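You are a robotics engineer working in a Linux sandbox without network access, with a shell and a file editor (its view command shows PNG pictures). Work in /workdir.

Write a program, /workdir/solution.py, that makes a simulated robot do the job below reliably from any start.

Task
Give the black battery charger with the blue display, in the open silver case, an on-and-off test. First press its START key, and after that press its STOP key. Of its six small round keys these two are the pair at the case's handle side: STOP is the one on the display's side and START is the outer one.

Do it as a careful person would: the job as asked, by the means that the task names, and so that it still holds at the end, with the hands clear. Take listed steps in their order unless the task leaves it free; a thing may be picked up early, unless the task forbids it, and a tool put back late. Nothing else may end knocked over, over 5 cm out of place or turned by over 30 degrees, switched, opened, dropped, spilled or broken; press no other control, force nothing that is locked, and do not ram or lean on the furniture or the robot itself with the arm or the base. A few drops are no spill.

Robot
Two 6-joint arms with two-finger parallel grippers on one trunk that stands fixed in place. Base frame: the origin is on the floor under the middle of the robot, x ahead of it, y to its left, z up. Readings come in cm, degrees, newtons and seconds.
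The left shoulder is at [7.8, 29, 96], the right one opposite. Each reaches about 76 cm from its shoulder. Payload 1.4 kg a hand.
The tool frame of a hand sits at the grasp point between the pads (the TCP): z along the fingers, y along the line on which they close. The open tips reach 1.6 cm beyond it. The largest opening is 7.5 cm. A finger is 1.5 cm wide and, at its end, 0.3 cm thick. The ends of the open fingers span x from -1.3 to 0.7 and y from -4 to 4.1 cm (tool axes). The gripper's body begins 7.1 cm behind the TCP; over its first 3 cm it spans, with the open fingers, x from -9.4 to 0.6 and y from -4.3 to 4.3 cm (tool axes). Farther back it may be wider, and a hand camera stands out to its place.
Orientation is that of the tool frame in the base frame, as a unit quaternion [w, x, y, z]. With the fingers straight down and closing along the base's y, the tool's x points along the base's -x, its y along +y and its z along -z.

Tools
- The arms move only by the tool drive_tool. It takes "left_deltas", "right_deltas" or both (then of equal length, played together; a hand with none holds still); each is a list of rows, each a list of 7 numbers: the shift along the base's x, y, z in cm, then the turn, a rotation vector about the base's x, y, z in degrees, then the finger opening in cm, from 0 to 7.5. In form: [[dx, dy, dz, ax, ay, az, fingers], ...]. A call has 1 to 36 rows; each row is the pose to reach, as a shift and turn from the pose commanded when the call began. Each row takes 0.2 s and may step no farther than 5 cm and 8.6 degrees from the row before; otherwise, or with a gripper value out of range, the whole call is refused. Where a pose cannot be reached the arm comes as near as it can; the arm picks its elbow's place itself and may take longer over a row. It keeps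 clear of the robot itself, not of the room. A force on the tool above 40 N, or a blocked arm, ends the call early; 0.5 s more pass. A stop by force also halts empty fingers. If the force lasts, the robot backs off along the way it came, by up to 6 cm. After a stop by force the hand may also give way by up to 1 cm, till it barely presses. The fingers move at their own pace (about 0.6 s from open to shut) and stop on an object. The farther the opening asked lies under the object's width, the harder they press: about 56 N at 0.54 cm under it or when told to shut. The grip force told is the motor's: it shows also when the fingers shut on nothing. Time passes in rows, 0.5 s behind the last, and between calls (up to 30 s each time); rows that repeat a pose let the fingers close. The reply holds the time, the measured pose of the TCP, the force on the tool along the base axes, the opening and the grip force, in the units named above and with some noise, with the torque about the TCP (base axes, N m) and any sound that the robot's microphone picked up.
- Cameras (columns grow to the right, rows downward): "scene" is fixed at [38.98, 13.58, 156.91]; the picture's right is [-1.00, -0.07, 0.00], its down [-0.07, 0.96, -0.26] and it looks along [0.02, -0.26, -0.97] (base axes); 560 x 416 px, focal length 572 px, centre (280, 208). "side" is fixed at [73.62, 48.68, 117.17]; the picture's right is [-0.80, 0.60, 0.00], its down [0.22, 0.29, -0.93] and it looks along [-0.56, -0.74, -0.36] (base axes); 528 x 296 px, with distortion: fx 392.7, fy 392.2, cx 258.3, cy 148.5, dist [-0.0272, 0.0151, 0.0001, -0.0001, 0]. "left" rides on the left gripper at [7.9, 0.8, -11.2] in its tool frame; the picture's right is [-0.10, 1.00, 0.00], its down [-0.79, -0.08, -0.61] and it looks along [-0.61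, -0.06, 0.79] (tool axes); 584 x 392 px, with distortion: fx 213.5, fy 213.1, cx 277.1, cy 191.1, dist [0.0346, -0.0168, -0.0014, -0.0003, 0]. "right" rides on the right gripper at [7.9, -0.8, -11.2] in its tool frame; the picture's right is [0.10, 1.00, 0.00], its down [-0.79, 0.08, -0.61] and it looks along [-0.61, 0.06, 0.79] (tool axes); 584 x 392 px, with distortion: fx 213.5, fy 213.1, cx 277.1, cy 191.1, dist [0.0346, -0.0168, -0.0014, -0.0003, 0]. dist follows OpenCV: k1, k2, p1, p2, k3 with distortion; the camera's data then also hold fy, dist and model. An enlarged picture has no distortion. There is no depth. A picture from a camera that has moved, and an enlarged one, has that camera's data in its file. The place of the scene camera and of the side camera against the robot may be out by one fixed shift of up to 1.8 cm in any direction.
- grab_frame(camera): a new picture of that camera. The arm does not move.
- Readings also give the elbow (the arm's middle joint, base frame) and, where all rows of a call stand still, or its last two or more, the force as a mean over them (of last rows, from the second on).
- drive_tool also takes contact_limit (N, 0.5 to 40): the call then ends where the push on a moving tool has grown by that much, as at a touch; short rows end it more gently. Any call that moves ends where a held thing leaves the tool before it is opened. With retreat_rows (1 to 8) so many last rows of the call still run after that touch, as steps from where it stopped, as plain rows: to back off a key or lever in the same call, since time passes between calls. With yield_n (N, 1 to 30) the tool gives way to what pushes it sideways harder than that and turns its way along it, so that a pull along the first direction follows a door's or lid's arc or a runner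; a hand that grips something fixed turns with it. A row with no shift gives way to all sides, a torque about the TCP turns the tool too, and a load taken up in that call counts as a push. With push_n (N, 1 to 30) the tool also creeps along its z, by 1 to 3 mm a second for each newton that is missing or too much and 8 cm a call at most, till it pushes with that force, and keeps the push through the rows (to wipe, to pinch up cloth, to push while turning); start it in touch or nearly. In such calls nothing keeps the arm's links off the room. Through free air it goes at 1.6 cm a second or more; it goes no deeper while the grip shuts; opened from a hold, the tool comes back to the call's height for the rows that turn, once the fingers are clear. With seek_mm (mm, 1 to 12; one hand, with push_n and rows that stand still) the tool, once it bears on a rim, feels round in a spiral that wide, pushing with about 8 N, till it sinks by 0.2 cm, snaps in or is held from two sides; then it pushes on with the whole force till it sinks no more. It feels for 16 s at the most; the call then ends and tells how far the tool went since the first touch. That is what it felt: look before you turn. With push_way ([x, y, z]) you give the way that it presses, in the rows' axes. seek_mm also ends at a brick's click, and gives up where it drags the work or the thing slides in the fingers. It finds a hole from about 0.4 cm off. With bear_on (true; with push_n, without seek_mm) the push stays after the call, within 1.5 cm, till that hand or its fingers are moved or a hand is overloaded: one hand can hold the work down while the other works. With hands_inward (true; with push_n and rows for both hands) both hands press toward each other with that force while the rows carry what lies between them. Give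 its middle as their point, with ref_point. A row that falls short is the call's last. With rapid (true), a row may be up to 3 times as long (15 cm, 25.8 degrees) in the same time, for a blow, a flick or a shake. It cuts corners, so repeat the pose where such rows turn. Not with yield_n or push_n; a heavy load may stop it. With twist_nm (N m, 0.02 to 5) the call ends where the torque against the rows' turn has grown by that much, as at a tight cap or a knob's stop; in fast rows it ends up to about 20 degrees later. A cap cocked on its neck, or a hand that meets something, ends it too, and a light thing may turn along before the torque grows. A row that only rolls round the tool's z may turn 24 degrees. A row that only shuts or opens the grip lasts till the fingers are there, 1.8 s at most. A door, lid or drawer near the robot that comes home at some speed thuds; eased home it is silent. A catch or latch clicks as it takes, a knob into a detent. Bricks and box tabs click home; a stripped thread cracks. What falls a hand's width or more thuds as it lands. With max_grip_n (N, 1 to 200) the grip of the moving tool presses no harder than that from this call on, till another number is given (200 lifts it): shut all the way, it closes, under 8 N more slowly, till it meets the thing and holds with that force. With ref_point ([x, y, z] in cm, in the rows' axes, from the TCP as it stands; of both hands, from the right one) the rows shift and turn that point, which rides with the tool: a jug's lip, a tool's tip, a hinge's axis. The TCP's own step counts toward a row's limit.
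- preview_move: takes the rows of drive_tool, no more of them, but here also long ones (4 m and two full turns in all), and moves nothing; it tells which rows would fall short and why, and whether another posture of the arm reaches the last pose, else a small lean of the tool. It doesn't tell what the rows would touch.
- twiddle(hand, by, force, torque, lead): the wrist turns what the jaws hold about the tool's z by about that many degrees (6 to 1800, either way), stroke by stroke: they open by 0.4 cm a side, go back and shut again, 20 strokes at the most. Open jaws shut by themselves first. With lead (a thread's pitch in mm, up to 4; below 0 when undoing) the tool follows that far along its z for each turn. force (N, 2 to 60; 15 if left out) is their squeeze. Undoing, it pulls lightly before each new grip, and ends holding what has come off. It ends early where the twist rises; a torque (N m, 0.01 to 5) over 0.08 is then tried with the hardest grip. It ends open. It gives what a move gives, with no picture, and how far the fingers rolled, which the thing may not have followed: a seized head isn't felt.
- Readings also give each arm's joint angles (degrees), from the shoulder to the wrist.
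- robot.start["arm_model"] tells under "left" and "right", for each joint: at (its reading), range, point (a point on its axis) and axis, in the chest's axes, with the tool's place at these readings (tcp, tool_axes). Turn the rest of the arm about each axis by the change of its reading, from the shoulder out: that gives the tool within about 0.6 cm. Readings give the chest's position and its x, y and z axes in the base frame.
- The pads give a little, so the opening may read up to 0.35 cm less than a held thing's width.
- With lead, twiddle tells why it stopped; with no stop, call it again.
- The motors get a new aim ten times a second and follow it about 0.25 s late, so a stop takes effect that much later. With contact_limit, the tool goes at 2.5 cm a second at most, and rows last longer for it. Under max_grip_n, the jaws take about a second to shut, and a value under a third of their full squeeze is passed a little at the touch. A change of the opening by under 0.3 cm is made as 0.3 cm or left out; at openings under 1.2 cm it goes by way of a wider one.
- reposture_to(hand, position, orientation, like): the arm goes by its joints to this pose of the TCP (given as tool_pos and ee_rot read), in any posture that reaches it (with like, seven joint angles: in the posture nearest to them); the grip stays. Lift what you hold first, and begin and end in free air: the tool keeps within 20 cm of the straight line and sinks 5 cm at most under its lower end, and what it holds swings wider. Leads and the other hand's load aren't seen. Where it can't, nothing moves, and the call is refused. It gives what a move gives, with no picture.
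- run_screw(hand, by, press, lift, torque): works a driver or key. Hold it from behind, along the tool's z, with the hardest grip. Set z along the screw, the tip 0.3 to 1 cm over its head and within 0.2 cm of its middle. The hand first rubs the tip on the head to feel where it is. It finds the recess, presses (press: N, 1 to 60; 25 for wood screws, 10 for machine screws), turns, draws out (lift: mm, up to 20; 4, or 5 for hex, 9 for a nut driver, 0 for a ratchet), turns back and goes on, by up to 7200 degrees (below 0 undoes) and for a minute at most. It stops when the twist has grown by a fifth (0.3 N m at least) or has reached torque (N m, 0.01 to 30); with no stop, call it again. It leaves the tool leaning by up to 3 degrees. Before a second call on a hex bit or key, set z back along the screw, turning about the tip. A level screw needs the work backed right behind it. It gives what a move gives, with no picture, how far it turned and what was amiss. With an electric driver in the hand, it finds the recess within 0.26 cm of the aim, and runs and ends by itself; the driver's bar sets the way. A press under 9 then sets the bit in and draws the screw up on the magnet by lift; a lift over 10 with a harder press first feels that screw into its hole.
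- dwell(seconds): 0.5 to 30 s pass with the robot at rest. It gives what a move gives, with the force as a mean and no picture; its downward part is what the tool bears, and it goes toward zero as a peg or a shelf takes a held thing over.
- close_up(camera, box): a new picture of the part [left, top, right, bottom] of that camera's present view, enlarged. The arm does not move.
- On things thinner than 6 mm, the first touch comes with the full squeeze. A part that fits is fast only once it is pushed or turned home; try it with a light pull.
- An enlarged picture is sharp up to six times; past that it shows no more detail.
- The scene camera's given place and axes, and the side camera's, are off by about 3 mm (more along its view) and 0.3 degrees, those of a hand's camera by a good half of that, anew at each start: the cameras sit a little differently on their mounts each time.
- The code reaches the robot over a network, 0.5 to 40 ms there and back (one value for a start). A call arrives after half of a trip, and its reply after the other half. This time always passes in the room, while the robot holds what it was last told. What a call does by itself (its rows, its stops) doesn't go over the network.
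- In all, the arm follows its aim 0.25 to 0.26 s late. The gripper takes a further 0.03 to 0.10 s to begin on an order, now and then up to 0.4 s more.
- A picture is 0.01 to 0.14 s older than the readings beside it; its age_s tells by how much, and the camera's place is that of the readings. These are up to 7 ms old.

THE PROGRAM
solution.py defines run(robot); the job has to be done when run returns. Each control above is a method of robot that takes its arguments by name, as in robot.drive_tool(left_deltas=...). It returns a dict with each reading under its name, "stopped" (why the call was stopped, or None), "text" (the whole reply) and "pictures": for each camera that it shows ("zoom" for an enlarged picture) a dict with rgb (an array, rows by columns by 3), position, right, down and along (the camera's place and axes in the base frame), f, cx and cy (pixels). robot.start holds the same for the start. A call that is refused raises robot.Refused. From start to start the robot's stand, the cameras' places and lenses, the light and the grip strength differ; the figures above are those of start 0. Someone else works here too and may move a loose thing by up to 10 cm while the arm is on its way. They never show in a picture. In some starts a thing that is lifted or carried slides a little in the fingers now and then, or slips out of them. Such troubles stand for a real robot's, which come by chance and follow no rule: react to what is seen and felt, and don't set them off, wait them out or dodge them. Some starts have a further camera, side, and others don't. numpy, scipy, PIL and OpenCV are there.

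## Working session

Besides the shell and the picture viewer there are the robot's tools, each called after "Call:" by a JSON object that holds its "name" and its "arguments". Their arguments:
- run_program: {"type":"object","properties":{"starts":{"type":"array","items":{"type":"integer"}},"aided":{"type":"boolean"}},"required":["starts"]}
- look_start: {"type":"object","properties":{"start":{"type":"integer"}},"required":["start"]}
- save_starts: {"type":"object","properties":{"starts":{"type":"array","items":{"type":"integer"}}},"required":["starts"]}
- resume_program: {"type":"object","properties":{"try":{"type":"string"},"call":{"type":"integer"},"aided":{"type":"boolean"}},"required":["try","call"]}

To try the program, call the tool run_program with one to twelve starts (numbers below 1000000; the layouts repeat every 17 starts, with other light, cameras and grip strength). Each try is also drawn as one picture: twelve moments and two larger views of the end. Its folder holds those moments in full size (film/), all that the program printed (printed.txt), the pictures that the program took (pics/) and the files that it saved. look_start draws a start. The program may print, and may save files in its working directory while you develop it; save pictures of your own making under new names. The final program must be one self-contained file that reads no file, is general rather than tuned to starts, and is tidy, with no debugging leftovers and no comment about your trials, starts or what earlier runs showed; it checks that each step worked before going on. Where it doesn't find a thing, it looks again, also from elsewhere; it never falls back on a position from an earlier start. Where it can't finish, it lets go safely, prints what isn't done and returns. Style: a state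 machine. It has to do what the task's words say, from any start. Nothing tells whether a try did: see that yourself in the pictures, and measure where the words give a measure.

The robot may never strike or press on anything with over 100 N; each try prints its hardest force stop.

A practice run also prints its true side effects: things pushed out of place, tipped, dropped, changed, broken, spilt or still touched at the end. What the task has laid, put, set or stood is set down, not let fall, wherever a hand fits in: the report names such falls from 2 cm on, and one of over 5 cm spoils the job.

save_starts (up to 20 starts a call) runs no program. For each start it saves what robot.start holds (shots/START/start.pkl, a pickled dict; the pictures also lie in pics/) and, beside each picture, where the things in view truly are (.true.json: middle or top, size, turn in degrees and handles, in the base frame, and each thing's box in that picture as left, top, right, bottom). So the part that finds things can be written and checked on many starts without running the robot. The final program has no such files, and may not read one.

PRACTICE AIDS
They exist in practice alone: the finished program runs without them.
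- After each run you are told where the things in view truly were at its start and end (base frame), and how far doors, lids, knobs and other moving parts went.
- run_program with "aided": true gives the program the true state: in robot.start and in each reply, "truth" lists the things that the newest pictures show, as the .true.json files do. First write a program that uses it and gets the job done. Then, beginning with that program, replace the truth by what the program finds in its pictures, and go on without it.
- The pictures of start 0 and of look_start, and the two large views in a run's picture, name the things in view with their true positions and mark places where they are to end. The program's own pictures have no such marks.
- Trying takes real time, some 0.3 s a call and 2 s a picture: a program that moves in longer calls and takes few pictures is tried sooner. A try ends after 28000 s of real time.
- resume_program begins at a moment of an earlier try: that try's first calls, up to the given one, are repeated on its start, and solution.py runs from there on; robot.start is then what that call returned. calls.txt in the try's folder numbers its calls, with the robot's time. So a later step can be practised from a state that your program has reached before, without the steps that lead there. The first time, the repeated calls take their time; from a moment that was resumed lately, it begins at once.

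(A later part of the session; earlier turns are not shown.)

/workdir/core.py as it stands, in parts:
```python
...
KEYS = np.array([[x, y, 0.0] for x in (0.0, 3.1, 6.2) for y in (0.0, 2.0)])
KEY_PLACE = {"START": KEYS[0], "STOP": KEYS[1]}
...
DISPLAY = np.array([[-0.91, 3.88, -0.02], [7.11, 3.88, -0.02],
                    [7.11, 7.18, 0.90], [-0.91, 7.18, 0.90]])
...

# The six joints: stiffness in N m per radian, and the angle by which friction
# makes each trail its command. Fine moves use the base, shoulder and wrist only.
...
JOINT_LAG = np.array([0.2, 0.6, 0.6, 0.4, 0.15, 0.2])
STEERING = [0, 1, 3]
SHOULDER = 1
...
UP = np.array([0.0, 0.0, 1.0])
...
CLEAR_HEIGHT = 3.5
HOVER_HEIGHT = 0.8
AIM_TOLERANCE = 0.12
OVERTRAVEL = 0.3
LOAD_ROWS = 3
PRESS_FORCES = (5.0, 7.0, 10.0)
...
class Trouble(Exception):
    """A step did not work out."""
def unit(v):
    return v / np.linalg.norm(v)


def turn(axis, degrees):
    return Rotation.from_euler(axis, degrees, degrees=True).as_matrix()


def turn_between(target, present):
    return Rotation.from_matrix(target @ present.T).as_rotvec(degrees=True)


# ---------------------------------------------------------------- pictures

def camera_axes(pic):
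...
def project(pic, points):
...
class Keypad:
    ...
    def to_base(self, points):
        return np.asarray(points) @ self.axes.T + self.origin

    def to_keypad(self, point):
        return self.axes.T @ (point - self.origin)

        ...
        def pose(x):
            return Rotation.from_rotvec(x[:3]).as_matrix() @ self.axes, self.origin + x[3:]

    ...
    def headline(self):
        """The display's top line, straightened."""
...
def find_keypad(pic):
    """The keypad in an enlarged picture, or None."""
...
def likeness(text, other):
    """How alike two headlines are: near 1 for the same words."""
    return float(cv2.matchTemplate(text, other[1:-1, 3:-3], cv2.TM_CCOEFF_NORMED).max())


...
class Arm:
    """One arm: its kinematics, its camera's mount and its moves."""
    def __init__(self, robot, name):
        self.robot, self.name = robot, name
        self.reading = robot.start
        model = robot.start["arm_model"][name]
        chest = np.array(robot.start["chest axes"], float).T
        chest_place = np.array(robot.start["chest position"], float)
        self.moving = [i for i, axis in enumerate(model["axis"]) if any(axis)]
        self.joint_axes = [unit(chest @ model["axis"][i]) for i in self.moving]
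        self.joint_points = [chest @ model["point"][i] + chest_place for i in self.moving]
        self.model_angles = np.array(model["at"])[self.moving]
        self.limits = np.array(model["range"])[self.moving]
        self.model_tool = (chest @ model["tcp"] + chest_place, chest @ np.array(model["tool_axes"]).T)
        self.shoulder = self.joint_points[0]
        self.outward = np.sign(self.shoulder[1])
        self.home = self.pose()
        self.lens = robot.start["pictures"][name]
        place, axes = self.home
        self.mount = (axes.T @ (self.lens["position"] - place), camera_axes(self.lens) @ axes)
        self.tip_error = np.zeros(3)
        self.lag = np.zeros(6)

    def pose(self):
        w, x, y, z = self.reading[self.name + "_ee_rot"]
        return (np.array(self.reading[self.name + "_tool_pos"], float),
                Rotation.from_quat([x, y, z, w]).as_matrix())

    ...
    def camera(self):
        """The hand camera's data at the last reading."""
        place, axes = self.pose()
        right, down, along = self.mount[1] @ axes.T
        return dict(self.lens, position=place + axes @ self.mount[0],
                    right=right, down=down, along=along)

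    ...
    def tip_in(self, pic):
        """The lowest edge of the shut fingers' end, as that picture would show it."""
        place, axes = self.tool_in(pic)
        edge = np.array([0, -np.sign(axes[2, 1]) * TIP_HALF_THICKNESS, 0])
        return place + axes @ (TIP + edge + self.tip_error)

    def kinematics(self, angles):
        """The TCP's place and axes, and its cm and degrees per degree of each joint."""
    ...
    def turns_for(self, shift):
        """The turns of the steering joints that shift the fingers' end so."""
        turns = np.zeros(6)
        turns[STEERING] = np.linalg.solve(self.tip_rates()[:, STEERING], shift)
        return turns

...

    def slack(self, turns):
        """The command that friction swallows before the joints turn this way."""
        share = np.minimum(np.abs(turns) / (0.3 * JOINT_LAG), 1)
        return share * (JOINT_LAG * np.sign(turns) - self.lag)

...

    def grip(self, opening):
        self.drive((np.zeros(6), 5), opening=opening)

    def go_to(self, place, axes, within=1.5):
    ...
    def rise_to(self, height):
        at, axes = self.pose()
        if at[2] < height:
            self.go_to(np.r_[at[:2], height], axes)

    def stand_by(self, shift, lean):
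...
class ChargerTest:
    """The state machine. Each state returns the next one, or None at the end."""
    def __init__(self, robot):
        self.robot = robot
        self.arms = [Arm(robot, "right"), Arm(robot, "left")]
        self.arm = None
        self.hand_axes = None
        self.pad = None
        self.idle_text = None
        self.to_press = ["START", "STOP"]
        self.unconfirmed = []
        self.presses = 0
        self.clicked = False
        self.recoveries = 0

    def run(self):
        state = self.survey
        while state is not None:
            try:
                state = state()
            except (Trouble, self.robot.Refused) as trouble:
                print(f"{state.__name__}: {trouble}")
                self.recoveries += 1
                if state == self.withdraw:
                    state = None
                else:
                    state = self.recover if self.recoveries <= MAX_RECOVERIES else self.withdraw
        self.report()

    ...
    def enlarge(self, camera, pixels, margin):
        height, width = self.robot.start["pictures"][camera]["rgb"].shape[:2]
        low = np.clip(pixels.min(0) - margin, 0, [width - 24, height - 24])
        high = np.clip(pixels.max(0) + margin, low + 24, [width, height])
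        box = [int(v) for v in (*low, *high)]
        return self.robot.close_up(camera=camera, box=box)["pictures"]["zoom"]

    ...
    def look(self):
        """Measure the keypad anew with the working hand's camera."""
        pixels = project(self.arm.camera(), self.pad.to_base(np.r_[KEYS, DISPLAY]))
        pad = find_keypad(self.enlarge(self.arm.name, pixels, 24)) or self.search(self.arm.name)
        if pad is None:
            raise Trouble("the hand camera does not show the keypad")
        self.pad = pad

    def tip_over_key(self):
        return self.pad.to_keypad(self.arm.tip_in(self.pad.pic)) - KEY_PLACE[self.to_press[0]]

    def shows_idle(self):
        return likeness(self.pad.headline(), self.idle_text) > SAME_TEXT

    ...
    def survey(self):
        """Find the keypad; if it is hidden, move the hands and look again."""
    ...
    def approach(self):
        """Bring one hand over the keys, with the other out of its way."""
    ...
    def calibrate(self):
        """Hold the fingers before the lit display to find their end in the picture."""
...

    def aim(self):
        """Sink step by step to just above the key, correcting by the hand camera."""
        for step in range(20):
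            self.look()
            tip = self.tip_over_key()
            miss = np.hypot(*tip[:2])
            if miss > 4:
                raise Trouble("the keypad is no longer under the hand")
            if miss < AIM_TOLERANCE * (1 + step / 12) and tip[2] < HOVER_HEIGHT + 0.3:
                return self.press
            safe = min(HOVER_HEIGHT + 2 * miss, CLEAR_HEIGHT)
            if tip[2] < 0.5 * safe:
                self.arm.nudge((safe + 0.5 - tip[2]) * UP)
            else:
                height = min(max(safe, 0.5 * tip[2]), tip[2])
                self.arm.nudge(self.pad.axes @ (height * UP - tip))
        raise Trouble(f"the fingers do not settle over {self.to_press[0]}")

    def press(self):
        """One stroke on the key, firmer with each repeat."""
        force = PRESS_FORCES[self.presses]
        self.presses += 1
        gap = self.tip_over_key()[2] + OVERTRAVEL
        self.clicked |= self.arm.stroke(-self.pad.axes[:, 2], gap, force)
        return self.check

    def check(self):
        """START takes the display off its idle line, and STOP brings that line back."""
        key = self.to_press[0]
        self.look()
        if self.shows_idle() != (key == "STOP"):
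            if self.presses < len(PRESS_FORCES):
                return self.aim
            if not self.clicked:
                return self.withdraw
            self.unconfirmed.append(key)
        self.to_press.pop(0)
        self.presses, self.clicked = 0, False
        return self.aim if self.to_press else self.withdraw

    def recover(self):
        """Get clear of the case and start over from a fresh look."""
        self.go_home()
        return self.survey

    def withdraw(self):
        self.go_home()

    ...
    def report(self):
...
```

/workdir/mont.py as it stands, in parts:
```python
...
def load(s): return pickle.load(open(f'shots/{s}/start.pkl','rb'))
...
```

```bash
cd /workdir && python - <<'EOF'
s=open('core.py').read()
a=s.index("# The six joints:"); b=s.index("STEERING = ")
s=s[:a]+'''# The six joints: stiffness in N m per radian, the angle by which friction makes
# each trail its command in a slow move, and the most by which it can hold one back.
# Fine moves use the base, the shoulder and the wrist only.
JOINT_STIFFNESS = np.array([80.0, 80.0, 80.0, 10.0, 10.0, 10.0])
JOINT_LAG = np.array([0.2, 0.75, 0.5, 0.3, 0.15, 0.2])
MOST_LAG = np.array([0.3, 1.1, 1.1, 0.7, 0.4, 0.4])
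'''+s[b:]
s=s.replace('''        self.lag = np.zeros(6)
''','''        self.command = self.home
        self.lag = np.zeros(6)
''')
a=s.index("    def slack(self, turns):"); b=s.index("    def grip(self, opening):")
s=s[:a]+'''    def measure_lag(self):
        """Take how far the joints trail their command, with the hand in free air."""
        place, axes = self.pose()
        jacobian = self.kinematics(self.angles())[2]
        trail = np.r_[self.command[0] - place, turn_between(self.command[1], axes)]
        self.lag = np.clip(np.linalg.lstsq(jacobian, trail, rcond=None)[0], -MOST_LAG, MOST_LAG)
        self.command = moved((place, axes), jacobian @ self.lag)

    def slack(self, turns):
        """The command that friction swallows before the joints turn this way."""
        share = np.minimum(np.abs(turns) / (0.3 * JOINT_LAG), 1)
        return share * (JOINT_LAG * np.sign(turns) - self.lag)

    def waypoint(self, change):
        """The shift and turn that go with a change of the commanded joint angles."""
        angles = self.angles() + self.lag
        (place, axes, _), (new_place, new_axes, _) = map(self.kinematics, (angles, angles + change))
        return np.r_[new_place - place, turn_between(new_axes, axes)]

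    def drive(self, *legs, opening=0.0):
        """Ease through legs: each a shift and turn from the commanded pose, and its least rows."""
        rows, last = [], np.zeros(6)
        for point, least in legs:
            step = point - last
            count = max(least, int(np.linalg.norm(step[:3]) / 2) + 1, int(np.linalg.norm(step[3:]) / 5) + 1)
            shares = (1 - np.cos(np.linspace(0, np.pi, min(count, 36) + 1)[1:])) / 2
            rows += [[*map(float, last + share * step), opening] for share in shares]
            last = point
        self.reading = self.robot.drive_tool(**{self.name + "_deltas": rows})
        self.command = moved(self.command, last)
        if self.reading["stopped"]:
            self.command = self.pose()
            raise Trouble(f"the {self.name} arm was stopped: {self.reading['stopped']}")

    def nudge(self, shift):
        """A fine move. The shoulder turns back only to lift, as its slack is wide."""
        self.measure_lag()
        turns = self.turns_for(shift)
        if shift @ UP < 0.5:
            turns[SHOULDER] = max(turns[SHOULDER], 0)
        self.drive((self.waypoint(turns + self.slack(turns)), 6))

    def stroke(self, way, gap, force):
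        """Touch what lies a gap away, press it and draw straight back; tells of a click."""
        self.measure_lag()
        inward, outward = self.turns_for(gap * way), self.turns_for(-CLEAR_HEIGHT * way)
        give = self.give(force * way)
        touching = self.waypoint(inward + self.slack(inward))
        loaded = self.waypoint(inward + give + self.slack(give))
        unloaded = self.waypoint(inward + self.slack(outward))
        clear = self.waypoint(inward + self.slack(outward) + outward)
        self.drive((touching, 7))
        heard = str(self.reading.get("heard"))
        self.drive((loaded - touching, LOAD_ROWS))
        heard += str(self.reading.get("heard"))
        self.drive((unloaded - loaded, 3), (clear - loaded, 4))
        return "click" in heard

'''+s[b:]
s=s.replace('''# ---------------------------------------------------------------- pictures
''','''def moved(pose, way):
    """A place and axes after a shift and a turn."""
    return pose[0] + way[:3], Rotation.from_rotvec(way[3:], degrees=True).as_matrix() @ pose[1]


# ---------------------------------------------------------------- pictures
''')
s=s.replace("AIM_TOLERANCE = 0.12","AIM_TOLERANCE = 0.16")
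open('core.py','w').write(s)
EOF
cat > probe.py <<'EOF'


def run(robot):
    global LOAD_ROWS
    job = ChargerTest(robot)
    job.survey(); job.approach(); job.calibrate()
    for rep in range(2):
        for LOAD_ROWS in (1, 2, 5, 10):
            for key in ("START", "STOP"):
                job.to_press = [key]; job.presses = 0
                n = len(_log)
                job.aim()
                print(LOAD_ROWS, key, (len(_log) - n) // 2, job.tip_over_key().round(2), end="")
                job.press(); print()
    job.withdraw(); job.report()
EOF
cat core.py dbg.py probe.py > solution.py && python -c "import solution"
```

```text
(no output)
```

Call:
{"name": "run_program", "arguments": {"starts": [5,6], "aided": true}}

```text
start 5: the program crashed; ended at 86 s after 87 calls; force stops 0; side effects: none; picture: runs/014_start5/film.png
truly, at the start (base frame, cm): start key middle [61.9, -2.0, 80.2], slid to -0.0 (shut 0.0, open 0.2); stop key middle [61.9, 0.0, 80.2], slid to -0.0 (shut 0.0, open 0.2); left case latch middle [52.4, 14.6, 78.5], turned to 146.0 degrees (shut 0.0, open 146.0); case handle middle [51.9, 0.0, 76.6], turned to 33.0 degrees (shut 33.0, open 165.0); right case latch middle [52.4, -14.8, 78.5], turned to 146.0 degrees (shut 0.0, open 146.0); ribbon balance board middle [57.7, -13.5, 77.7], turned -90.0 degrees; minus key middle [65.0, 0.0, 80.2], slid to -0.0 (shut 0.0, open 0.2); battery charger middle [65.4, 6.7, 78.2], turned -90.0 degrees; charge plug middle [60.9, -4.3, 75.7], turned 154.0 degrees; plus key middle [65.0, -2.0, 80.2], slid to -0.0 (shut 0.0, open 0.2); charge lead middle [62.6, -7.2, 76.7]; case divider middle [65.0, -14.1, 78.6], turned -90.0 degrees; case divider middle [65.0, -15.4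, 78.5], turned -90.0 degrees; case divider middle [65.0, -12.9, 78.7], turned -90.0 degrees; case divider middle [65.1, -11.6, 78.8], turned -90.0 degrees; mode key middle [68.1, 0.0, 80.2], slid to -0.0 (shut 0.0, open 0.2)
truly, at the end (base frame, cm): start key middle [61.9, -2.0, 80.2], slid to -0.0 (shut 0.0, open 0.2); stop key middle [61.9, 0.0, 80.2], slid to -0.0 (shut 0.0, open 0.2); plus key middle [65.0, -2.0, 80.2], slid to -0.0 (shut 0.0, open 0.2); minus key middle [65.0, 0.0, 80.2], slid to -0.0 (shut 0.0, open 0.2); cell count key middle [68.1, -2.0, 80.2], slid to -0.0 (shut 0.0, open 0.2); mode key middle [68.1, 0.0, 80.2], slid to -0.0 (shut 0.0, open 0.2); charge lead middle [62.6, -7.2, 76.7]; case divider middle [65.1, -11.6, 78.8], turned -90.0 degrees; battery charger middle [65.4, 6.7, 78.2], turned -90.0 degrees; case handle middle [51.9, 0.0, 76.6], turned to 33.0 degrees (shut 33.0, open 165.0); balance board bag middle [68.7, -7.6, 77.5], turned -90.0 degrees; case divider middle [65.0, -12.9, 78.7], turned -90.0 degrees; case divider middle [65.0, -14.1, 78.6], turned -90.0 degrees; case divider middle [65.0, -15.4, 78.5], turned -90.0 degrees; ribbon balance board middle [57.7, -13.5, 77.7], turned -90.0 degrees; right case latch middle [52.4, -14.8, 78.5], turned to 146.0 degrees (shut 0.0, open 146.0)
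truly, parts that move: start key slides from 0 (shut) to 2 (open) mm: -0 at the start, -0 to 1.5 on the way, -0 at the end; stop key slides from 0 (shut) to 2 (open) mm: -0 at the start, -0 to 1.5 on the way, -0 at the end; left case latch turns from 0 (shut) to 146 (open) degrees: 146 at the start, 146 to 146 on the way, 146 at the end; case handle turns from 33 (shut) to 165 (open) degrees: 33 at the start, 33 to 33 on the way, 33 at the end; right case latch turns from 0 (shut) to 146 (open) degrees: 146 at the start, 146 to 146 on the way, 146 at the end; minus key slides from 0 (shut) to 2 (open) mm: -0 at the start, -0 to -0 on the way, -0 at the end; plus key slides from 0 (shut) to 2 (open) mm: -0 at the start, -0 to -0 on the way, -0 at the end; mode key slides from 0 (shut) to 2 (open) mm: -0 at the start, -0 to -0 on the way, -0 at the end
CAL [ 0.16 -0.07 -0.24]
1 START 4 [0.13 0.04 0.98] | [0.34 0.13 0.02] None 1.6 | [ 0.37  0.14 -0.14] click 5.7
1 STOP 7 [-0.2   0.02  0.84] | [0.24 0.2  0.39] None 0.6 | [-0.12  0.02 -0.16] click, click 5.8
Traceback (most recent call last):
  File "solution.py", line 698, in run
    job.aim()
    ~~~~~~~^^
  File "solution.py", line 603, in aim
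    raise Trouble(f"the fingers do not settle over {self.to_press[0]}")
<run_path>.Trouble: the fingers do not settle over START

start 6: the program ran to its end; ended at 232 s after 239 calls; force stops 0; side effects: none; picture: runs/014_start6/film.png
truly, at the start (base frame, cm): start key middle [51.9, -2.0, 80.2], slid to -0.0 (shut 0.0, open 0.2); stop key middle [51.9, 0.0, 80.2], slid to -0.0 (shut 0.0, open 0.2); left case latch middle [42.4, 14.6, 78.5], turned to 146.0 degrees (shut 0.0, open 146.0); right case latch middle [42.4, -14.8, 78.5], turned to 146.0 degrees (shut 0.0, open 146.0); case handle middle [41.9, 0.0, 76.6], turned to 33.0 degrees (shut 33.0, open 165.0); ribbon balance board middle [47.7, -13.5, 77.7], turned -90.0 degrees; battery charger middle [55.3, 6.7, 78.2], turned -90.0 degrees; case divider middle [55.0, -14.1, 78.6], turned -90.0 degrees; case divider middle [55.1, -12.9, 78.7], turned -90.0 degrees; case divider middle [55.0, -15.4, 78.5], turned -90.0 degrees; case divider middle [55.1, -11.6, 78.8], turned -90.0 degrees; charge lead middle [52.6, -7.2, 76.7]; charge plug middle [50.9, -4.3, 75.7], turned 154.0 degrees; minus key middle [55.0, 0.1, 80.2], slid to -0.0 (shut 0.0, open 0.2); carton lid middle [57.9, -19.6, 82.7], turned to -0.0 degrees (shut 0.0, open 130.0); plus key middle [55.0, -1.9, 80.2], slid to -0.0 (shut 0.0, open 0.2)
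truly, at the end (base frame, cm): start key middle [51.9, -2.0, 80.2], slid to -0.0 (shut 0.0, open 0.2); stop key middle [51.9, 0.0, 80.2], slid to -0.0 (shut 0.0, open 0.2); right case latch middle [42.4, -14.8, 78.5], turned to 146.0 degrees (shut 0.0, open 146.0); left case latch middle [42.4, 14.6, 78.5], turned to 146.0 degrees (shut 0.0, open 146.0); ribbon balance board middle [47.7, -13.5, 77.7], turned -90.0 degrees; case handle middle [41.9, 0.0, 76.6], turned to 33.0 degrees (shut 33.0, open 165.0); case divider middle [55.1, -12.9, 78.7], turned -90.0 degrees; case divider middle [55.0, -14.1, 78.6], turned -90.0 degrees; case divider middle [55.1, -11.6, 78.8], turned -90.0 degrees; case divider middle [55.0, -15.4, 78.5], turned -90.0 degrees; charge lead middle [52.6, -7.2, 76.7]; charge plug middle [50.9, -4.3, 75.7], turned 157.0 degrees; carton lid middle [57.9, -19.6, 82.7], turned to -0.0 degrees (shut 0.0, open 130.0); plus key middle [55.0, -1.9, 80.2], slid to -0.0 (shut 0.0, open 0.2); minus key middle [55.0, 0.1, 80.2], slid to -0.0 (shut 0.0, open 0.2); battery carton middle [57.9, -19.4, 78.8], turned -90.0 degrees
truly, parts that move: start key slides from 0 (shut) to 2 (open) mm: -0 at the start, -0 to 1.5 on the way, -0 at the end; stop key slides from 0 (shut) to 2 (open) mm: -0 at the start, -0 to 1.5 on the way, -0 at the end; left case latch turns from 0 (shut) to 146 (open) degrees: 146 at the start, 146 to 146 on the way, 146 at the end; right case latch turns from 0 (shut) to 146 (open) degrees: 146 at the start, 146 to 146 on the way, 146 at the end; case handle turns from 33 (shut) to 165 (open) degrees: 33 at the start, 33 to 33 on the way, 33 at the end; minus key slides from 0 (shut) to 2 (open) mm: -0 at the start, -0 to -0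 on the way, -0 at the end; carton lid turns from 0 (shut) to 130 (open) degrees: -0 at the start, -0 to -0 on the way, -0 at the end; plus key slides from 0 (shut) to 2 (open) mm: -0 at the start, -0 to -0 on the way, -0 at the end
CAL [0.07 0.07 0.48]
1 START 3 [0.16 0.06 0.83] | [0.23 0.08 0.01] None 2.1 | [ 0.23  0.08 -0.11] click 9.1
1 STOP 3 [-0.01 -0.02  0.8 ] | [0.19 0.08 0.04] None 2.4 | [ 0.16  0.06 -0.14] click 6.7
2 START 7 [-0.06 -0.    0.86] | [-0.14 -0.04  0.02] None 1.9 | [-0.13 -0.04 -0.14] click 6.4
2 STOP 6 [ 0.03 -0.08  1.06] | [ 0.19  0.   -0.02] None 1.3 | [ 0.13 -0.04 -0.14] click, click 5.8
5 START 4 [ 0.05 -0.1   1.05] | [-0.03 -0.14  0.02] None 1.0 | [-0.03 -0.14 -0.09] click 6.8
5 STOP 4 [-0.02 -0.04  0.86] | [ 0.03 -0.16 -0.02] None 1.9 | [ 0.02 -0.18 -0.1 ] click 6.7
10 START 5 [0.17 0.12 1.02] | [0.2  0.13 0.02] None 2.1 | [ 0.21  0.14 -0.14] click 5.2
10 STOP 5 [-0.1  -0.1   0.75] | [-0.04 -0.12 -0.01] None 2.6 | [-0.04 -0.12 -0.15] click 7.0
1 START 3 [ 0.06 -0.04  1.1 ] | [0.33 0.03 0.02] None 0.7 | [ 0.3  -0.01 -0.11] click, click 6.3
1 STOP 3 [-0.05 -0.04  0.74] | [ 0.12  0.03 -0.06] click 2.5 | [ 0.12  0.03 -0.14] None 6.2
2 START 3 [ 0.01 -0.06  0.91] | [0.18 0.02 0.  ] None 1.5 | [ 0.16 -0.   -0.14] click 6.1
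2 STOP 4 [-0.   -0.01  0.71] | [0.03 0.01 0.  ] None 1.1 | [ 0.02 -0.   -0.15] click 6.9
5 START 3 [ 0.17 -0.01  1.05] | [ 0.26  0.03 -0.02] None 1.3 | [ 0.26  0.03 -0.12] click 7.2
5 STOP 4 [ 0.01 -0.04  0.94] | [ 0.1  -0.06  0.02] None 2.9 | [ 0.1  -0.06 -0.15] click 6.3
10 START 5 [0.07 0.04 0.8 ] | [ 0.12  0.07 -0.02] None 1.9 | [ 0.12  0.07 -0.14] click 6.7
10 STOP 3 [-0.1  -0.07  0.73] | [0.04 0.01 0.02] None 2.5 | [ 0.03  0.   -0.15] click 7.3
Not done: STOP has not been pressed.
```

```bash
cd /workdir && sed -i 's/^LOAD_ROWS = 3/LOAD_ROWS = 7/' core.py && cat > probe.py <<'EOF'


def run(robot):
    job = ChargerTest(robot)
    job.survey(); job.approach(); job.calibrate()
    try:
      for rep in range(4):
            for key in ("START", "STOP"):
                job.to_press = [key]; job.presses = 0
                n = len(_log)
                job.aim()
                print(key, (len(_log) - n) // 2, job.tip_over_key().round(2), end="")
                job.press(); print()
    except Trouble as t:
        print(t)
    job.withdraw(); job.report()
EOF
cat core.py dbg.py probe.py > solution.py && python -c "import solution"
```

```text
(no output)
```

Call:
{"name": "run_program", "arguments": {"starts": [5], "aided": true}}

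```text
start 5: the program ran to its end; ended at 164 s after 157 calls; force stops 0; side effects: none; picture: runs/015_start5/film.png
truly, at the start (base frame, cm): start key middle [61.9, -2.0, 80.2], slid to -0.0 (shut 0.0, open 0.2); stop key middle [61.9, 0.0, 80.2], slid to -0.0 (shut 0.0, open 0.2); left case latch middle [52.4, 14.6, 78.5], turned to 146.0 degrees (shut 0.0, open 146.0); case handle middle [51.9, 0.0, 76.6], turned to 33.0 degrees (shut 33.0, open 165.0); right case latch middle [52.4, -14.8, 78.5], turned to 146.0 degrees (shut 0.0, open 146.0); ribbon balance board middle [57.7, -13.5, 77.7], turned -90.0 degrees; minus key middle [65.0, 0.0, 80.2], slid to -0.0 (shut 0.0, open 0.2); battery charger middle [65.4, 6.7, 78.2], turned -90.0 degrees; charge plug middle [60.9, -4.3, 75.7], turned 154.0 degrees; plus key middle [65.0, -2.0, 80.2], slid to -0.0 (shut 0.0, open 0.2); charge lead middle [62.6, -7.2, 76.7]; case divider middle [65.0, -14.1, 78.6], turned -90.0 degrees; case divider middle [65.0, -15.4, 78.5], turned -90.0 degrees; case divider middle [65.0, -12.9, 78.7], turned -90.0 degrees; case divider middle [65.1, -11.6, 78.8], turned -90.0 degrees; mode key middle [68.1, 0.0, 80.2], slid to -0.0 (shut 0.0, open 0.2)
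truly, at the end (base frame, cm): start key middle [61.9, -2.0, 80.2], slid to -0.0 (shut 0.0, open 0.2); stop key middle [61.9, 0.0, 80.2], slid to -0.0 (shut 0.0, open 0.2); right case latch middle [52.4, -14.8, 78.5], turned to 146.0 degrees (shut 0.0, open 146.0); left case latch middle [52.4, 14.6, 78.5], turned to 146.0 degrees (shut 0.0, open 146.0); case handle middle [51.9, 0.0, 76.6], turned to 33.0 degrees (shut 33.0, open 165.0); ribbon balance board middle [57.7, -13.5, 77.7], turned -90.0 degrees; charge plug middle [60.9, -4.3, 75.7], turned 168.0 degrees; case divider middle [65.0, -14.1, 78.6], turned -90.0 degrees; case divider middle [65.0, -15.4, 78.5], turned -90.0 degrees; case divider middle [65.0, -12.9, 78.7], turned -90.0 degrees; charge lead middle [62.6, -7.2, 76.7]; case divider middle [65.1, -11.6, 78.8], turned -90.0 degrees; carton lid middle [67.8, -19.6, 82.7], turned to -0.0 degrees (shut 0.0, open 130.0); plus key middle [65.0, -2.0, 80.2], slid to -0.0 (shut 0.0, open 0.2); minus key middle [65.0, 0.0, 80.2], slid to -0.0 (shut 0.0, open 0.2)
truly, parts that move: start key slides from 0 (shut) to 2 (open) mm: -0 at the start, -0 to 1.5 on the way, -0 at the end; stop key slides from 0 (shut) to 2 (open) mm: -0 at the start, -0 to 1.5 on the way, -0 at the end; left case latch turns from 0 (shut) to 146 (open) degrees: 146 at the start, 146 to 146 on the way, 146 at the end; case handle turns from 33 (shut) to 165 (open) degrees: 33 at the start, 33 to 33 on the way, 33 at the end; right case latch turns from 0 (shut) to 146 (open) degrees: 146 at the start, 146 to 146 on the way, 146 at the end; minus key slides from 0 (shut) to 2 (open) mm: -0 at the start, -0 to -0 on the way, -0 at the end; plus key slides from 0 (shut) to 2 (open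) mm: -0 at the start, -0 to -0 on the way, -0 at the end; mode key slides from 0 (shut) to 2 (open) mm: -0 at the start, -0 to -0 on the way, -0 at the end
CAL [ 0.16 -0.07 -0.24]
START 3 [-0.13 -0.12  0.74] | [ 0.13 -0.01 -0.03] None 2.1 | [ 0.22  0.04 -0.14] click 5.4
STOP 7 [0.04 0.03 0.87] | [0.24 0.11 0.06] None 1.6 | [ 0.26  0.12 -0.16] click 5.8
START 5 [0.14 0.05 1.05] | [0.23 0.1  0.02] None 1.7 | [ 0.25  0.12 -0.15] click 8.0
STOP 8 [-0.07 -0.07  0.91] | [0.28 0.08 0.38] None 0.7 | [ 0.02 -0.08 -0.16] click 6.0
START 7 [0.02 0.13 1.08] | [-0.01  0.11 -0.05] None 2.5 | [ 0.03  0.13 -0.13] click 7.7
STOP 3 [0.04 0.01 1.02] | [0.34 0.14 0.12] None 1.4 | [ 0.29  0.11 -0.15] click 5.9
START 10 [-0.19 -0.02  0.95] | [0.08 0.09 0.21] None 1.9 | [ 0.01  0.03 -0.14] click, click 6.9
STOP 3 [0.18 0.03 1.1 ] | [ 0.25  0.06 -0.01] None 1.4 | [ 0.29  0.08 -0.16] click 5.2
Not done: STOP has not been pressed.
```

```bash
cd /workdir && cat > an2.py <<'EOF'
import pickle,numpy as np,sys,types
import core
from core import *
np.set_printoptions(suppress=True,linewidth=220,precision=2,sign=' ',floatmode='fixed')
def rows(d):
    D=pickle.load(open(f'runs/{d}/log.pkl','rb'))
    arm=Arm(types.SimpleNamespace(start=D['start']),'right')
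    cmd=arm.pose(); lag0=np.zeros(6); out=[]
    for e in D['log']:
        if e['kind']=='look':
            if out: out[-1]['tip']=e['tip']
            continue
        if e['arm']!='right': continue
        w=e['w'][-1]; cmd=moved(cmd,w)
        P0,R0=arm.pose();q0=arm.angles()
        arm.reading=e['r']; P,R=arm.pose(); J=arm.kinematics(arm.angles())[2]
        lag=np.linalg.solve(J,np.r_[cmd[0]-P,turn_between(cmd[1],R)])
        dq=arm.angles()-q0
        Jm=arm.kinematics((q0+arm.angles()+lag+lag0)/2)[2]
        out.append(dict(t=e['r']['clock'],n=e['pace'],dc=np.linalg.solve(Jm,w),dq=dq,lag=lag,own=e['lag'],tip=e['tip'],q=arm.angles()))
        lag0=lag
    return out
if __name__=='__main__':
  for o in rows(sys.argv[1])[int(sys.argv[2]):int(sys.argv[3])]:
    print(f"{o['t']:5.1f} {o['n']}",'own',o['own'][:4],'dc',o['dc'][:4],'dq',o['dq'][:4],'lag',o['lag'][:4],o['tip'])
EOF
python an2.py 015_start5 4 75
```

```text
 13.8 6 own [ 0.00  0.00  0.00  0.00] dc [-0.03  0.57 -0.33  0.46] dq [ 0.00  0.00 -0.30  0.50] lag [ 0.08  0.45 -1.03  0.69] None
 15.5 5 own [ 0.00  0.00  0.00  0.00] dc [ 0.00 -0.00  0.00  0.00] dq [ 0.00 -0.10 -0.90  0.90] lag [ 0.06  0.54 -0.27 -0.08] None
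 17.3 5 own [ 0.00  0.00  0.00  0.00] dc [ 0.00 -0.00  0.00  0.00] dq [ 0.10  0.10 -0.10 -0.20] lag [ 0.03  0.56 -0.32  0.24] None
 19.0 6 own [ 0.00  0.00  0.00  0.00] dc [-8.31  1.63  0.62 -1.20] dq [-8.00  0.60  1.90 -1.80] lag [-0.30  1.49 -1.41  0.65] [ 0.25  0.49  6.24]
 20.8 6 own [-0.30  1.10 -1.10  0.65] dc [-0.30  2.78 -0.06 -1.61] dq [-0.40  3.80 -1.30 -1.20] lag [-0.28  0.61 -0.51  0.45] [ 0.68  0.31  3.45]
 22.7 6 own [-0.28  0.19 -0.12  0.41] dc [ 0.02  1.36 -0.03  1.30] dq [-0.10  1.10 -0.20  1.20] lag [-0.15  0.69  0.00  0.36] [ 0.18  0.00  2.19]
 24.6 6 own [-0.15  0.25  0.41  0.31] dc [ 0.23  1.59 -0.03 -1.01] dq [ 0.30  1.20  0.60 -0.70] lag [-0.12  1.06 -0.68  0.11] [-0.13 -0.12  0.74]
 26.6 7 own [-0.12  0.62 -0.25  0.04] dc [-0.06  1.34 -0.03 -1.32] dq [-0.20  1.20 -0.30 -1.10] lag [-0.07  1.15 -0.16 -0.32] [ 0.13 -0.01 -0.03]
 28.6 7 own [-0.12  0.62 -0.25  0.04] dc [-0.13  2.16  1.97  3.97] dq [ 0.00  0.50 -0.10 -0.20] lag [-0.13  1.94  2.99  3.73] [ 0.22  0.04 -0.14]
 30.9 3 own [-0.12  0.62 -0.25  0.04] dc [ 0.58 -7.76 -1.85 -0.09] dq [ 0.10 -3.50 -0.70  3.80] lag [ 0.31 -1.46  0.83 -0.10] [-0.22 -2.14  2.59]
 32.8 6 own [ 0.30 -1.10  1.10 -0.15] dc [ 1.63  2.58  0.10 -3.78] dq [ 1.60  0.60  0.80 -3.20] lag [ 0.31  0.61 -0.17 -0.45] [-0.27 -0.46  2.24]
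 34.7 6 own [ 0.30  0.97  0.08 -0.48] dc [ 0.18  0.51  0.01 -1.59] dq [ 0.20  0.50 -0.20 -1.60] lag [ 0.31  0.66 -0.01 -0.41] [ 0.19 -0.10  2.20]
 36.6 6 own [ 0.30  1.01  0.23 -0.44] dc [ 0.03  0.74  0.04 -0.36] dq [ 0.10  0.50  0.20 -0.90] lag [ 0.25  0.86 -0.10  0.15] [ 0.23  0.12  1.77]
 38.4 6 own [ 0.24  1.10  0.12  0.14] dc [-0.18 -0.01  0.01  0.56] dq [ 0.00  0.10  0.50  0.00] lag [ 0.10  0.77 -0.59  0.62] [-0.02  0.02  1.33]
 40.3 6 own [ 0.09  1.03 -0.39  0.62] dc [-0.20  0.28 -0.00 -1.41] dq [-0.10  0.20 -0.20 -0.50] lag [-0.04  0.95 -0.46 -0.27] [ 0.22  0.12  1.40]
 42.2 6 own [-0.05  1.10 -0.25 -0.27] dc [-0.07 -0.01  0.01  1.27] dq [-0.10  0.10 -0.20  0.80] lag [ 0.01  0.68 -0.02  0.08] [ 0.03  0.03  1.28]
 44.1 6 own [ 0.00  0.84  0.18  0.07] dc [-0.10  0.33  0.01 -0.62] dq [ 0.00  0.50 -0.10 -0.20] lag [-0.06  0.62 -0.10 -0.21] [ 0.04  0.03  0.87]
 46.2 7 own [-0.08  0.78  0.09 -0.21] dc [-0.09  1.31  0.03 -1.25] dq [-0.10  1.10 -0.10 -1.20] lag [-0.11  0.81  0.12 -0.29] [ 0.24  0.11  0.06]
 48.2 7 own [-0.08  0.78  0.09 -0.21] dc [-0.14  2.08  1.85  4.20] dq [ 0.10  0.20  0.70 -1.00] lag [-0.31  1.69  2.63  4.37] [ 0.26  0.12 -0.16]
 50.6 3 own [-0.08  0.78  0.09 -0.21] dc [ 0.57 -7.52 -2.02 -0.10] dq [ 0.10 -4.00 -0.60  4.70] lag [ 0.10 -0.99  0.09 -0.14] [-0.31  1.88  2.93]
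 52.5 6 own [ 0.09 -0.86  0.34 -0.17] dc [-1.95 -0.02  0.02  2.49] dq [-1.60 -0.20  0.30  2.00] lag [-0.25 -0.71 -0.35  0.58] [-0.39  0.35  2.62]
 54.3 6 own [-0.27 -0.57 -0.12  0.56] dc [-0.38  2.26  0.07 -2.09] dq [-0.40  0.30  0.10 -1.70] lag [-0.22  1.22 -0.56  0.25] [ 0.33  0.04  2.63]
 56.2 6 own [-0.24  1.10 -0.34  0.23] dc [ 0.39  0.78 -0.00 -0.27] dq [ 0.20  0.90 -0.30 -0.10] lag [-0.01  1.04 -0.12 -0.03] [ 0.31  0.03  1.93]
 58.0 6 own [-0.02  0.93  0.11 -0.05] dc [ 0.29  0.22 -0.00  0.78] dq [ 0.20  0.70 -0.10  0.70] lag [ 0.16  0.66 -0.13  0.10] [-0.06 -0.09  1.10]
 59.9 6 own [ 0.14  0.55  0.10  0.08] dc [ 0.12  0.29 -0.00 -0.74] dq [ 0.00  0.40 -0.20 -0.60] lag [ 0.18  0.59  0.15 -0.12] [ 0.14  0.05  1.05]
 62.0 7 own [ 0.16  0.47  0.37 -0.14] dc [-0.24  1.82  0.00 -1.43] dq [ 0.00  1.10  0.40 -1.40] lag [ 0.02  1.25 -0.12 -0.14] [ 0.23  0.10  0.02]
 64.1 7 own [ 0.16  0.47  0.37 -0.14] dc [-0.23  2.12  1.45  4.00] dq [-0.20  0.70 -0.60  0.30] lag [-0.07  1.92  2.80  3.50] [ 0.25  0.12 -0.15]
 66.3 3 own [ 0.16  0.47  0.37 -0.14] dc [ 0.57 -7.62 -1.49 -0.07] dq [ 0.10 -3.40  0.00  3.70] lag [ 0.36 -1.55  0.44 -0.24] [-0.38 -2.12  2.14]
 68.2 6 own [ 0.30 -1.10  0.67 -0.26] dc [ 1.56  2.64  0.10 -4.07] dq [ 1.80  0.30  0.30 -3.20] lag [ 0.13  0.69  0.32 -1.10] [-0.24 -0.16  2.37]
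 70.0 6 own [ 0.08  1.10  0.57 -0.70] dc [ 0.07  0.94  0.03 -1.40] dq [ 0.00  1.10  0.40 -2.50] lag [ 0.23  0.66 -0.31  0.10] [ 0.11  0.14  1.49]
 71.9 6 own [ 0.18  1.08 -0.10  0.53] dc [-0.46 -0.05  0.00 -0.03] dq [-0.20 -0.10  0.20  0.00] lag [-0.05  0.63 -0.29 -0.08] [ 0.10  0.13  1.48]
 73.8 6 own [-0.10  1.06 -0.08  0.35] dc [-0.17 -0.01  0.00  0.10] dq [-0.10  0.30 -0.50  0.00] lag [-0.14  0.38  0.12  0.02] [ 0.26  0.13  1.54]
 75.6 6 own [-0.19  0.80  0.33  0.45] dc [-0.02 -0.01  0.01  0.63] dq [ 0.10  0.00 -0.10  0.50] lag [-0.21  0.37  0.15  0.26] [ 0.11  0.06  1.42]
 77.5 6 own [-0.27  0.80  0.36  0.69] dc [ 0.00  0.28  0.02 -0.16] dq [-0.10  0.00  0.30 -0.10] lag [-0.19  0.67 -0.23  0.32] [ 0.03  0.00  1.24]
 79.5 6 own [-0.25  1.10 -0.03  0.70] dc [-0.00  0.10 -0.02 -1.29] dq [ 0.00  0.10 -0.10 -0.80] lag [-0.16  0.63  0.01 -0.32] [ 0.36  0.10  1.41]
 81.6 6 own [-0.22  1.05  0.22  0.06] dc [ 0.37 -0.02  0.02  1.41] dq [ 0.30  0.10  0.50  0.70] lag [-0.02  0.63 -0.64  0.57] [-0.07 -0.07  0.91]
 83.6 7 own [-0.08  1.08 -0.48  0.70] dc [-0.09  1.05  0.03 -2.19] dq [-0.10  1.00 -0.40 -1.30] lag [-0.02  0.64 -0.08 -0.50] [ 0.28  0.08  0.38]
 85.7 7 own [-0.08  1.08 -0.48  0.70] dc [-0.14  1.98  2.55  4.16] dq [ 0.00  0.10  1.40 -0.90] lag [-0.13  1.70  2.05  4.44] [ 0.02 -0.08 -0.16]
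 88.0 3 own [-0.08  1.08 -0.48  0.70] dc [ 0.58 -7.36 -2.84 -0.05] dq [ 0.10 -3.80 -2.30  4.50] lag [ 0.33 -1.09  0.67 -0.02] [ 0.13  2.12  3.89]
 89.8 6 own [ 0.27 -0.75  1.02  0.03] dc [-2.16 -0.06  0.07  3.58] dq [-1.60 -0.40  0.70  3.30] lag [-0.27 -0.82  0.05  0.17] [-0.60  0.32  3.10]
 91.7 6 own [-0.30 -0.42  0.33  0.24] dc [-0.40  2.38  0.12 -2.51] dq [-0.40  0.80 -0.20 -1.40] lag [-0.31  0.79  0.17 -0.74] [ 0.05  0.13  2.85]
 93.6 6 own [-0.30  1.10  0.42 -0.66] dc [-0.02  1.16  0.05 -0.55] dq [-0.10  0.90  0.60 -1.60] lag [-0.15  1.03 -0.23  0.16] [ 0.25  0.00  1.90]
 95.5 6 own [-0.14  1.10 -0.02  0.26] dc [ 0.40  0.19  0.01  0.20] dq [ 0.20  0.30  0.30  0.00] lag [-0.04  0.97 -0.53  0.50] [ 0.09 -0.06  1.45]
 97.3 6 own [-0.03  1.04 -0.33  0.61] dc [ 0.30  0.18 -0.01 -1.15] dq [ 0.10  0.10  0.00 -0.80] lag [ 0.13  1.10 -0.71  0.06] [ 0.30  0.03  1.45]
 99.2 6 own [ 0.15  1.10 -0.51  0.17] dc [ 0.13 -0.00  0.00  0.96] dq [ 0.20  0.40 -0.30  0.50] lag [ 0.13  0.69 -0.27  0.50] [ 0.09  0.15  1.12]
101.1 6 own [ 0.14  0.70 -0.07  0.60] dc [-0.44 -0.00  0.00  0.16] dq [-0.20  0.30 -0.80  1.00] lag [-0.05  0.24  0.76 -0.53] [ 0.02  0.13  1.08]
103.1 7 own [-0.04  0.25  0.95 -0.42] dc [-0.13  2.07  0.03 -1.19] dq [-0.10  1.00  0.90 -1.60] lag [-0.13  1.41 -0.33  0.14] [-0.01  0.11 -0.05]
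105.2 7 own [-0.04  0.25  0.95 -0.42] dc [-0.15  2.08  0.92  3.96] dq [ 0.00  0.60 -0.60  0.40] lag [-0.23  2.07  2.21  3.51] [ 0.03  0.13 -0.13]
107.3 3 own [-0.04  0.25  0.95 -0.42] dc [ 0.57 -7.53 -1.02 -0.04] dq [ 0.20 -3.30 -0.20  3.50] lag [ 0.11 -1.36  0.39  0.02] [-0.48 -2.16  2.15]
109.2 6 own [ 0.12 -1.10  0.60  0.12] dc [ 1.74  2.73  0.06 -4.75] dq [ 1.70  0.60  0.30 -4.40] lag [ 0.12  0.75  0.31 -0.37] [ 0.03 -0.03  2.51]
111.0 6 own [ 0.15  0.99  0.54 -0.27] dc [ 0.01  1.15  0.04 -1.12] dq [ 0.00  0.90  0.40 -1.10] lag [ 0.08  0.94 -0.04 -0.42] [ 0.03 -0.01  1.46]
112.9 6 own [ 0.10  1.10  0.14 -0.30] dc [ 0.00  0.32  0.01 -0.51] dq [ 0.00  0.50  0.00 -0.40] lag [ 0.13  0.81 -0.22 -0.35] [ 0.04  0.01  1.02]
115.0 7 own [ 0.15  0.98 -0.05 -0.22] dc [-0.22  1.29  0.03 -1.37] dq [-0.10  1.30 -0.10 -1.60] lag [ 0.02  0.77  0.06 -0.33] [ 0.34  0.14  0.12]
117.0 7 own [ 0.15  0.98 -0.05 -0.22] dc [-0.24  2.05  2.02  4.23] dq [ 0.00  0.30  0.30 -0.30] lag [-0.22  1.66  2.80  4.01] [ 0.29  0.11 -0.15]
119.3 3 own [ 0.15  0.98 -0.05 -0.22] dc [ 0.57 -7.50 -2.18 -0.18] dq [ 0.20 -4.30 -0.30  3.60] lag [ 0.15 -0.68 -0.11  0.51] [ 0.00  2.08  3.39]
121.2 6 own [ 0.17 -0.55  0.14  0.61] dc [-2.07 -0.03  0.03  2.93] dq [-1.60 -0.20  0.20  2.80] lag [-0.26 -0.49 -0.44  0.81] [-0.34  0.44  2.88]
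123.0 6 own [-0.25 -0.34 -0.22  0.70] dc [-0.46  2.21  0.05 -2.13] dq [-0.60  1.40 -0.60 -0.80] lag [-0.20  0.29  0.29 -0.63] [ 0.16  0.03  2.06]
124.8 6 own [-0.18  0.45  0.49 -0.70] dc [ 0.08  1.24  0.03  0.04] dq [ 0.00  0.90  0.30 -0.90] lag [-0.12  0.65  0.07  0.23] [ 0.22  0.01  1.25]
126.7 6 own [-0.11  0.83  0.24  0.17] dc [ 0.37 -0.00  0.00  0.73] dq [ 0.30  0.10  0.50  0.90] lag [-0.02  0.55 -0.37  0.05] [-0.38 -0.21  0.62]
128.6 6 own [-0.01  0.74 -0.22 -0.00] dc [-0.00 -3.14 -0.08  1.39] dq [-0.10 -1.50 -0.20  1.60] lag [ 0.09 -1.09 -0.20 -0.12] [-0.50 -0.30  1.82]
130.4 6 own [ 0.11 -0.92 -0.01 -0.19] dc [ 0.17  1.99  0.05 -1.89] dq [ 0.10  0.10  0.00 -1.80] lag [ 0.13  0.83 -0.37 -0.08] [ 0.11 -0.06  2.17]
132.3 6 own [ 0.14  1.00 -0.17 -0.15] dc [ 0.12  0.94  0.02 -0.90] dq [ 0.10  0.70  0.10 -0.90] lag [ 0.18  1.03 -0.18 -0.37] [ 0.22  0.04  1.73]
134.2 6 own [ 0.20  1.10  0.00 -0.43] dc [ 0.03  0.08  0.00  0.93] dq [ 0.00  0.20  0.20  0.80] lag [ 0.17  1.03 -0.77  0.21] [-0.18 -0.10  1.12]
136.0 6 own [ 0.19  1.10 -0.60  0.15] dc [ 0.03 -0.06 -0.01 -1.08] dq [ 0.10  0.30 -0.30 -0.80] lag [ 0.17  0.61 -0.33 -0.31] [ 0.10  0.10  1.16]
137.9 6 own [ 0.19  0.68 -0.15 -0.36] dc [-0.37  0.03  0.00  0.97] dq [-0.10  0.00  0.20  0.70] lag [-0.09  0.56 -0.25 -0.18] [-0.19 -0.02  0.95]
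140.0 7 own [-0.08  0.63 -0.08 -0.23] dc [-0.10  1.55  0.03 -1.27] dq [-0.10  1.10 -0.30 -1.20] lag [-0.13  1.01 -0.11 -0.06] [ 0.08  0.09  0.21]
142.0 7 own [-0.08  0.63 -0.08 -0.23] dc [-0.14  2.05  1.97  3.91] dq [ 0.00  0.50  0.20 -0.20] lag [-0.21  1.71  2.84  3.65] [ 0.01  0.03 -0.14]
144.4 3 own [-0.08  0.63 -0.08 -0.23] dc [ 0.58 -7.51 -2.12  0.07] dq [ 0.30 -4.20 -0.20  3.80] lag [ 0.03 -0.78 -0.19  0.21] [-0.49 -2.02  2.97]
146.2 6 own [ 0.04 -0.73  0.02  0.14] dc [ 1.69  2.35  0.03 -4.61] dq [ 1.40  0.70 -0.30 -3.80] lag [ 0.23  0.82  0.23 -0.63] [ 0.14 -0.13  3.48]
148.1 6 own [ 0.25  0.85  0.45 -0.70] dc [ 0.06  1.80  0.03 -0.85] dq [ 0.10  1.60  0.50 -1.60] lag [ 0.24  1.02 -0.27  0.08] [ 0.10 -0.05  1.81]
150.0 6 own [ 0.26  1.08 -0.08  0.02] dc [ 0.00  0.55  0.00 -0.87] dq [ 0.10  1.20 -0.70 -0.10] lag [ 0.17  0.38  0.58 -0.81] [ 0.18  0.03  1.10]
```

```bash
cd /workdir && python - <<'EOF'
s=open('core.py').read()

a=s.index("    def nudge(self, shift):"); b=s.index("    def grip(self, opening):")
s=s[:a]+'''    def nudge(self, shift, sink=0.0):
        """A slow fine move of the fingers' end; the shoulder then sinks a little farther."""
        self.measure_lag()
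        turns = self.turns_for(shift)
        if shift @ UP < 0.5:
            # The shoulder's slack is wide, so it turns back only for a real lift.
            turns[SHOULDER] = max(turns[SHOULDER], 0)
        turns[SHOULDER] += self.turns_for(-sink * UP)[SHOULDER]
        self.drive((self.waypoint(turns + self.slack(turns)), 7))

    def stroke(self, force):
        """Load what the fingers' end touches with a force, then unload it and draw back."""
        self.measure_lag()
        give, outward = self.give(force), self.turns_for(-CLEAR_HEIGHT * unit(force))
        loaded = self.waypoint(give + self.slack(give))
        unloaded = self.waypoint(self.slack(outward))
        clear = self.waypoint(self.slack(outward) + outward)
        self.drive((loaded, 8))
        self.drive((unloaded - loaded, 4), (clear - loaded, 5))

'''+s[b:]
s=s.replace("LOAD_ROWS = 7\n","")
s=s.replace('''        self.command = moved(self.command, last)
        if self.reading["stopped"]:''','''        self.command = moved(self.command, last)
        self.heard_click |= "click" in str(self.reading.get("heard"))
        if self.reading["stopped"]:''')
s=s.replace('''        self.lag = np.zeros(6)
''','''        self.lag = np.zeros(6)
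        self.heard_click = False
''')
s=s.replace('''        at, axes = self.pose()
        if at[2] < height:
            self.go_to(np.r_[at[:2], height], axes)
''','''        lift = height - self.pose()[0][2]
        if lift > 1:
            self.nudge(lift * UP)
''')
s=s.replace("AIM_TOLERANCE = 0.16\n","AIM_TOLERANCE = 0.18\nTOUCH_TOLERANCE = 0.33\nMAX_TOUCHES = 8\n")

a=s.index("    def aim(self):"); b=s.index("    def recover(self):")
s=s[:a]+'''    def aim(self):
        """Sink step by step to just above the key, correcting by the hand camera."""
        for step in range(20):
            self.look()
            tip = self.tip_over_key()
            miss = np.hypot(*tip[:2])
            if miss > 4:
                raise Trouble("the keypad is no longer under the hand")
            safe = min(HOVER_HEIGHT + 2 * miss, CLEAR_HEIGHT)
            if miss < AIM_TOLERANCE * (1 + step / 15) and tip[2] < safe + 0.4:
                return self.touch
            if tip[2] < 0.5 * safe:
                self.arm.nudge((safe + 0.5 - tip[2]) * UP)
            else:
                height = min(max(safe, 0.5 * tip[2]), tip[2])
                self.arm.nudge(self.pad.axes @ (height * UP - tip))
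        raise Trouble(f"the fingers do not settle over {self.to_press[0]}")

    def touch(self):
        """Set the fingers' end lightly on the key, and see that it rests on its middle."""
        if self.touches == MAX_TOUCHES:
            print(f"touch: the fingers do not land on {self.to_press[0]}")
            return self.withdraw
        self.touches += 1
        for _ in range(2):
            self.arm.nudge(-self.pad.axes @ self.tip_over_key(), sink=OVERTRAVEL)
            self.look()
            tip = self.tip_over_key()
            if np.hypot(*tip[:2]) > TOUCH_TOLERANCE * (1 + self.touches / 20):
                self.arm.nudge(2.5 * UP)
                return self.aim
            if tip[2] < 0.2:
                break
        return self.press

    def press(self):
        """One stroke on the key, firmer with each repeat."""
        force = PRESS_FORCES[min(self.presses, len(PRESS_FORCES) - 1)]
        self.presses += 1
        self.arm.stroke(-force * self.pad.axes[:, 2])
        return self.check

    def check(self):
        """START takes the display off its idle line, and STOP brings that line back."""
        key = self.to_press[0]
        self.look()
        if self.shows_idle() != (key == "STOP"):
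            if self.presses < len(PRESS_FORCES):
                return self.aim
            if not self.arm.heard_click:
                return self.withdraw
            self.unconfirmed.append(key)
        self.to_press.pop(0)
        self.touches, self.presses, self.arm.heard_click = 0, 0, False
        return self.aim if self.to_press else self.withdraw

'''+s[b:]
s=s.replace('''        self.presses = 0
        self.clicked = False
''','''        self.touches = 0
        self.presses = 0
''')
s=s.replace("except (Trouble, self.robot.Refused) as trouble:","except (Trouble, self.robot.Refused, ValueError, cv2.error) as trouble:")
open('core.py','w').write(s)
EOF
cat > dbg.py <<'EOF'


# ---- development hooks
import pickle, sys
np.set_printoptions(suppress=True)
def _wrap(cls, name, after):
    f = getattr(cls, name)
    def g(self, *a, **k):
        r = f(self, *a, **k)
        after(self, r, *a, **k)
        return r
    g.__name__ = name
    setattr(cls, name, g)

_job, _log = [], []
def _drive(s, r, *legs, opening=0.0):
    tip = None
    if sys._getframe(2).f_code.co_name == "stroke" and len(legs) == 1:
        j = _job[0]
        pad = j.pad
        pixels = project(s.camera(), pad.to_base(np.r_[KEYS, DISPLAY]))
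        p = find_keypad(j.enlarge(s.name, pixels, 24))
        tip = (p.to_keypad(s.tip_in(p.pic)) - KEY_PLACE[j.to_press[0]]).round(2) if p else None
        print(" load", tip, s.reading[s.name + "_ft_force"][2], end="")
    if s.reading.get("heard"):
        print(" <" + s.reading["heard"] + ">", end="")
    _log.append(dict(kind="drive", arm=s.name, w=[np.array(x[0]) for x in legs], pace=legs[0][1], tip=tip, lag=s.lag.copy(),
                     r={k: v for k, v in s.reading.items() if k not in ("pictures", "truth", "text")}))

def _end(s, r):
    pickle.dump(dict(start={k: v for k, v in s.robot.start.items() if k != "truth"}, log=_log), open("log.pkl", "wb"))

def _look(s, r):
    _log.append(dict(kind="look", tip=s.tip_over_key()))
    who = sys._getframe(2).f_code.co_name
    print("." if who != "touch" else f" touch {s.tip_over_key().round(2)}", end="")

_wrap(ChargerTest, "__init__", lambda s, r, robot: _job.append(s))
_wrap(Arm, "drive", _drive)
_wrap(ChargerTest, "report", _end)
_wrap(ChargerTest, "look", _look)
_wrap(ChargerTest, "aim", lambda s, r: print(s.tip_over_key().round(2), end=""))
_wrap(ChargerTest, "calibrate", lambda s, r: print("CAL", s.arm.tip_error.round(2)))
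_wrap(ChargerTest, "check", lambda s, r: print(" CHECK", round(likeness(s.pad.headline(), s.idle_text), 2)))
EOF
cat > probe.py <<'EOF'


def run(robot):
    job = ChargerTest(robot)
    job.to_press = ["START", "STOP"] * 4
    job.run()
EOF
cat core.py dbg.py probe.py > solution.py && python -c "import solution"
```

```text
(no output)
```

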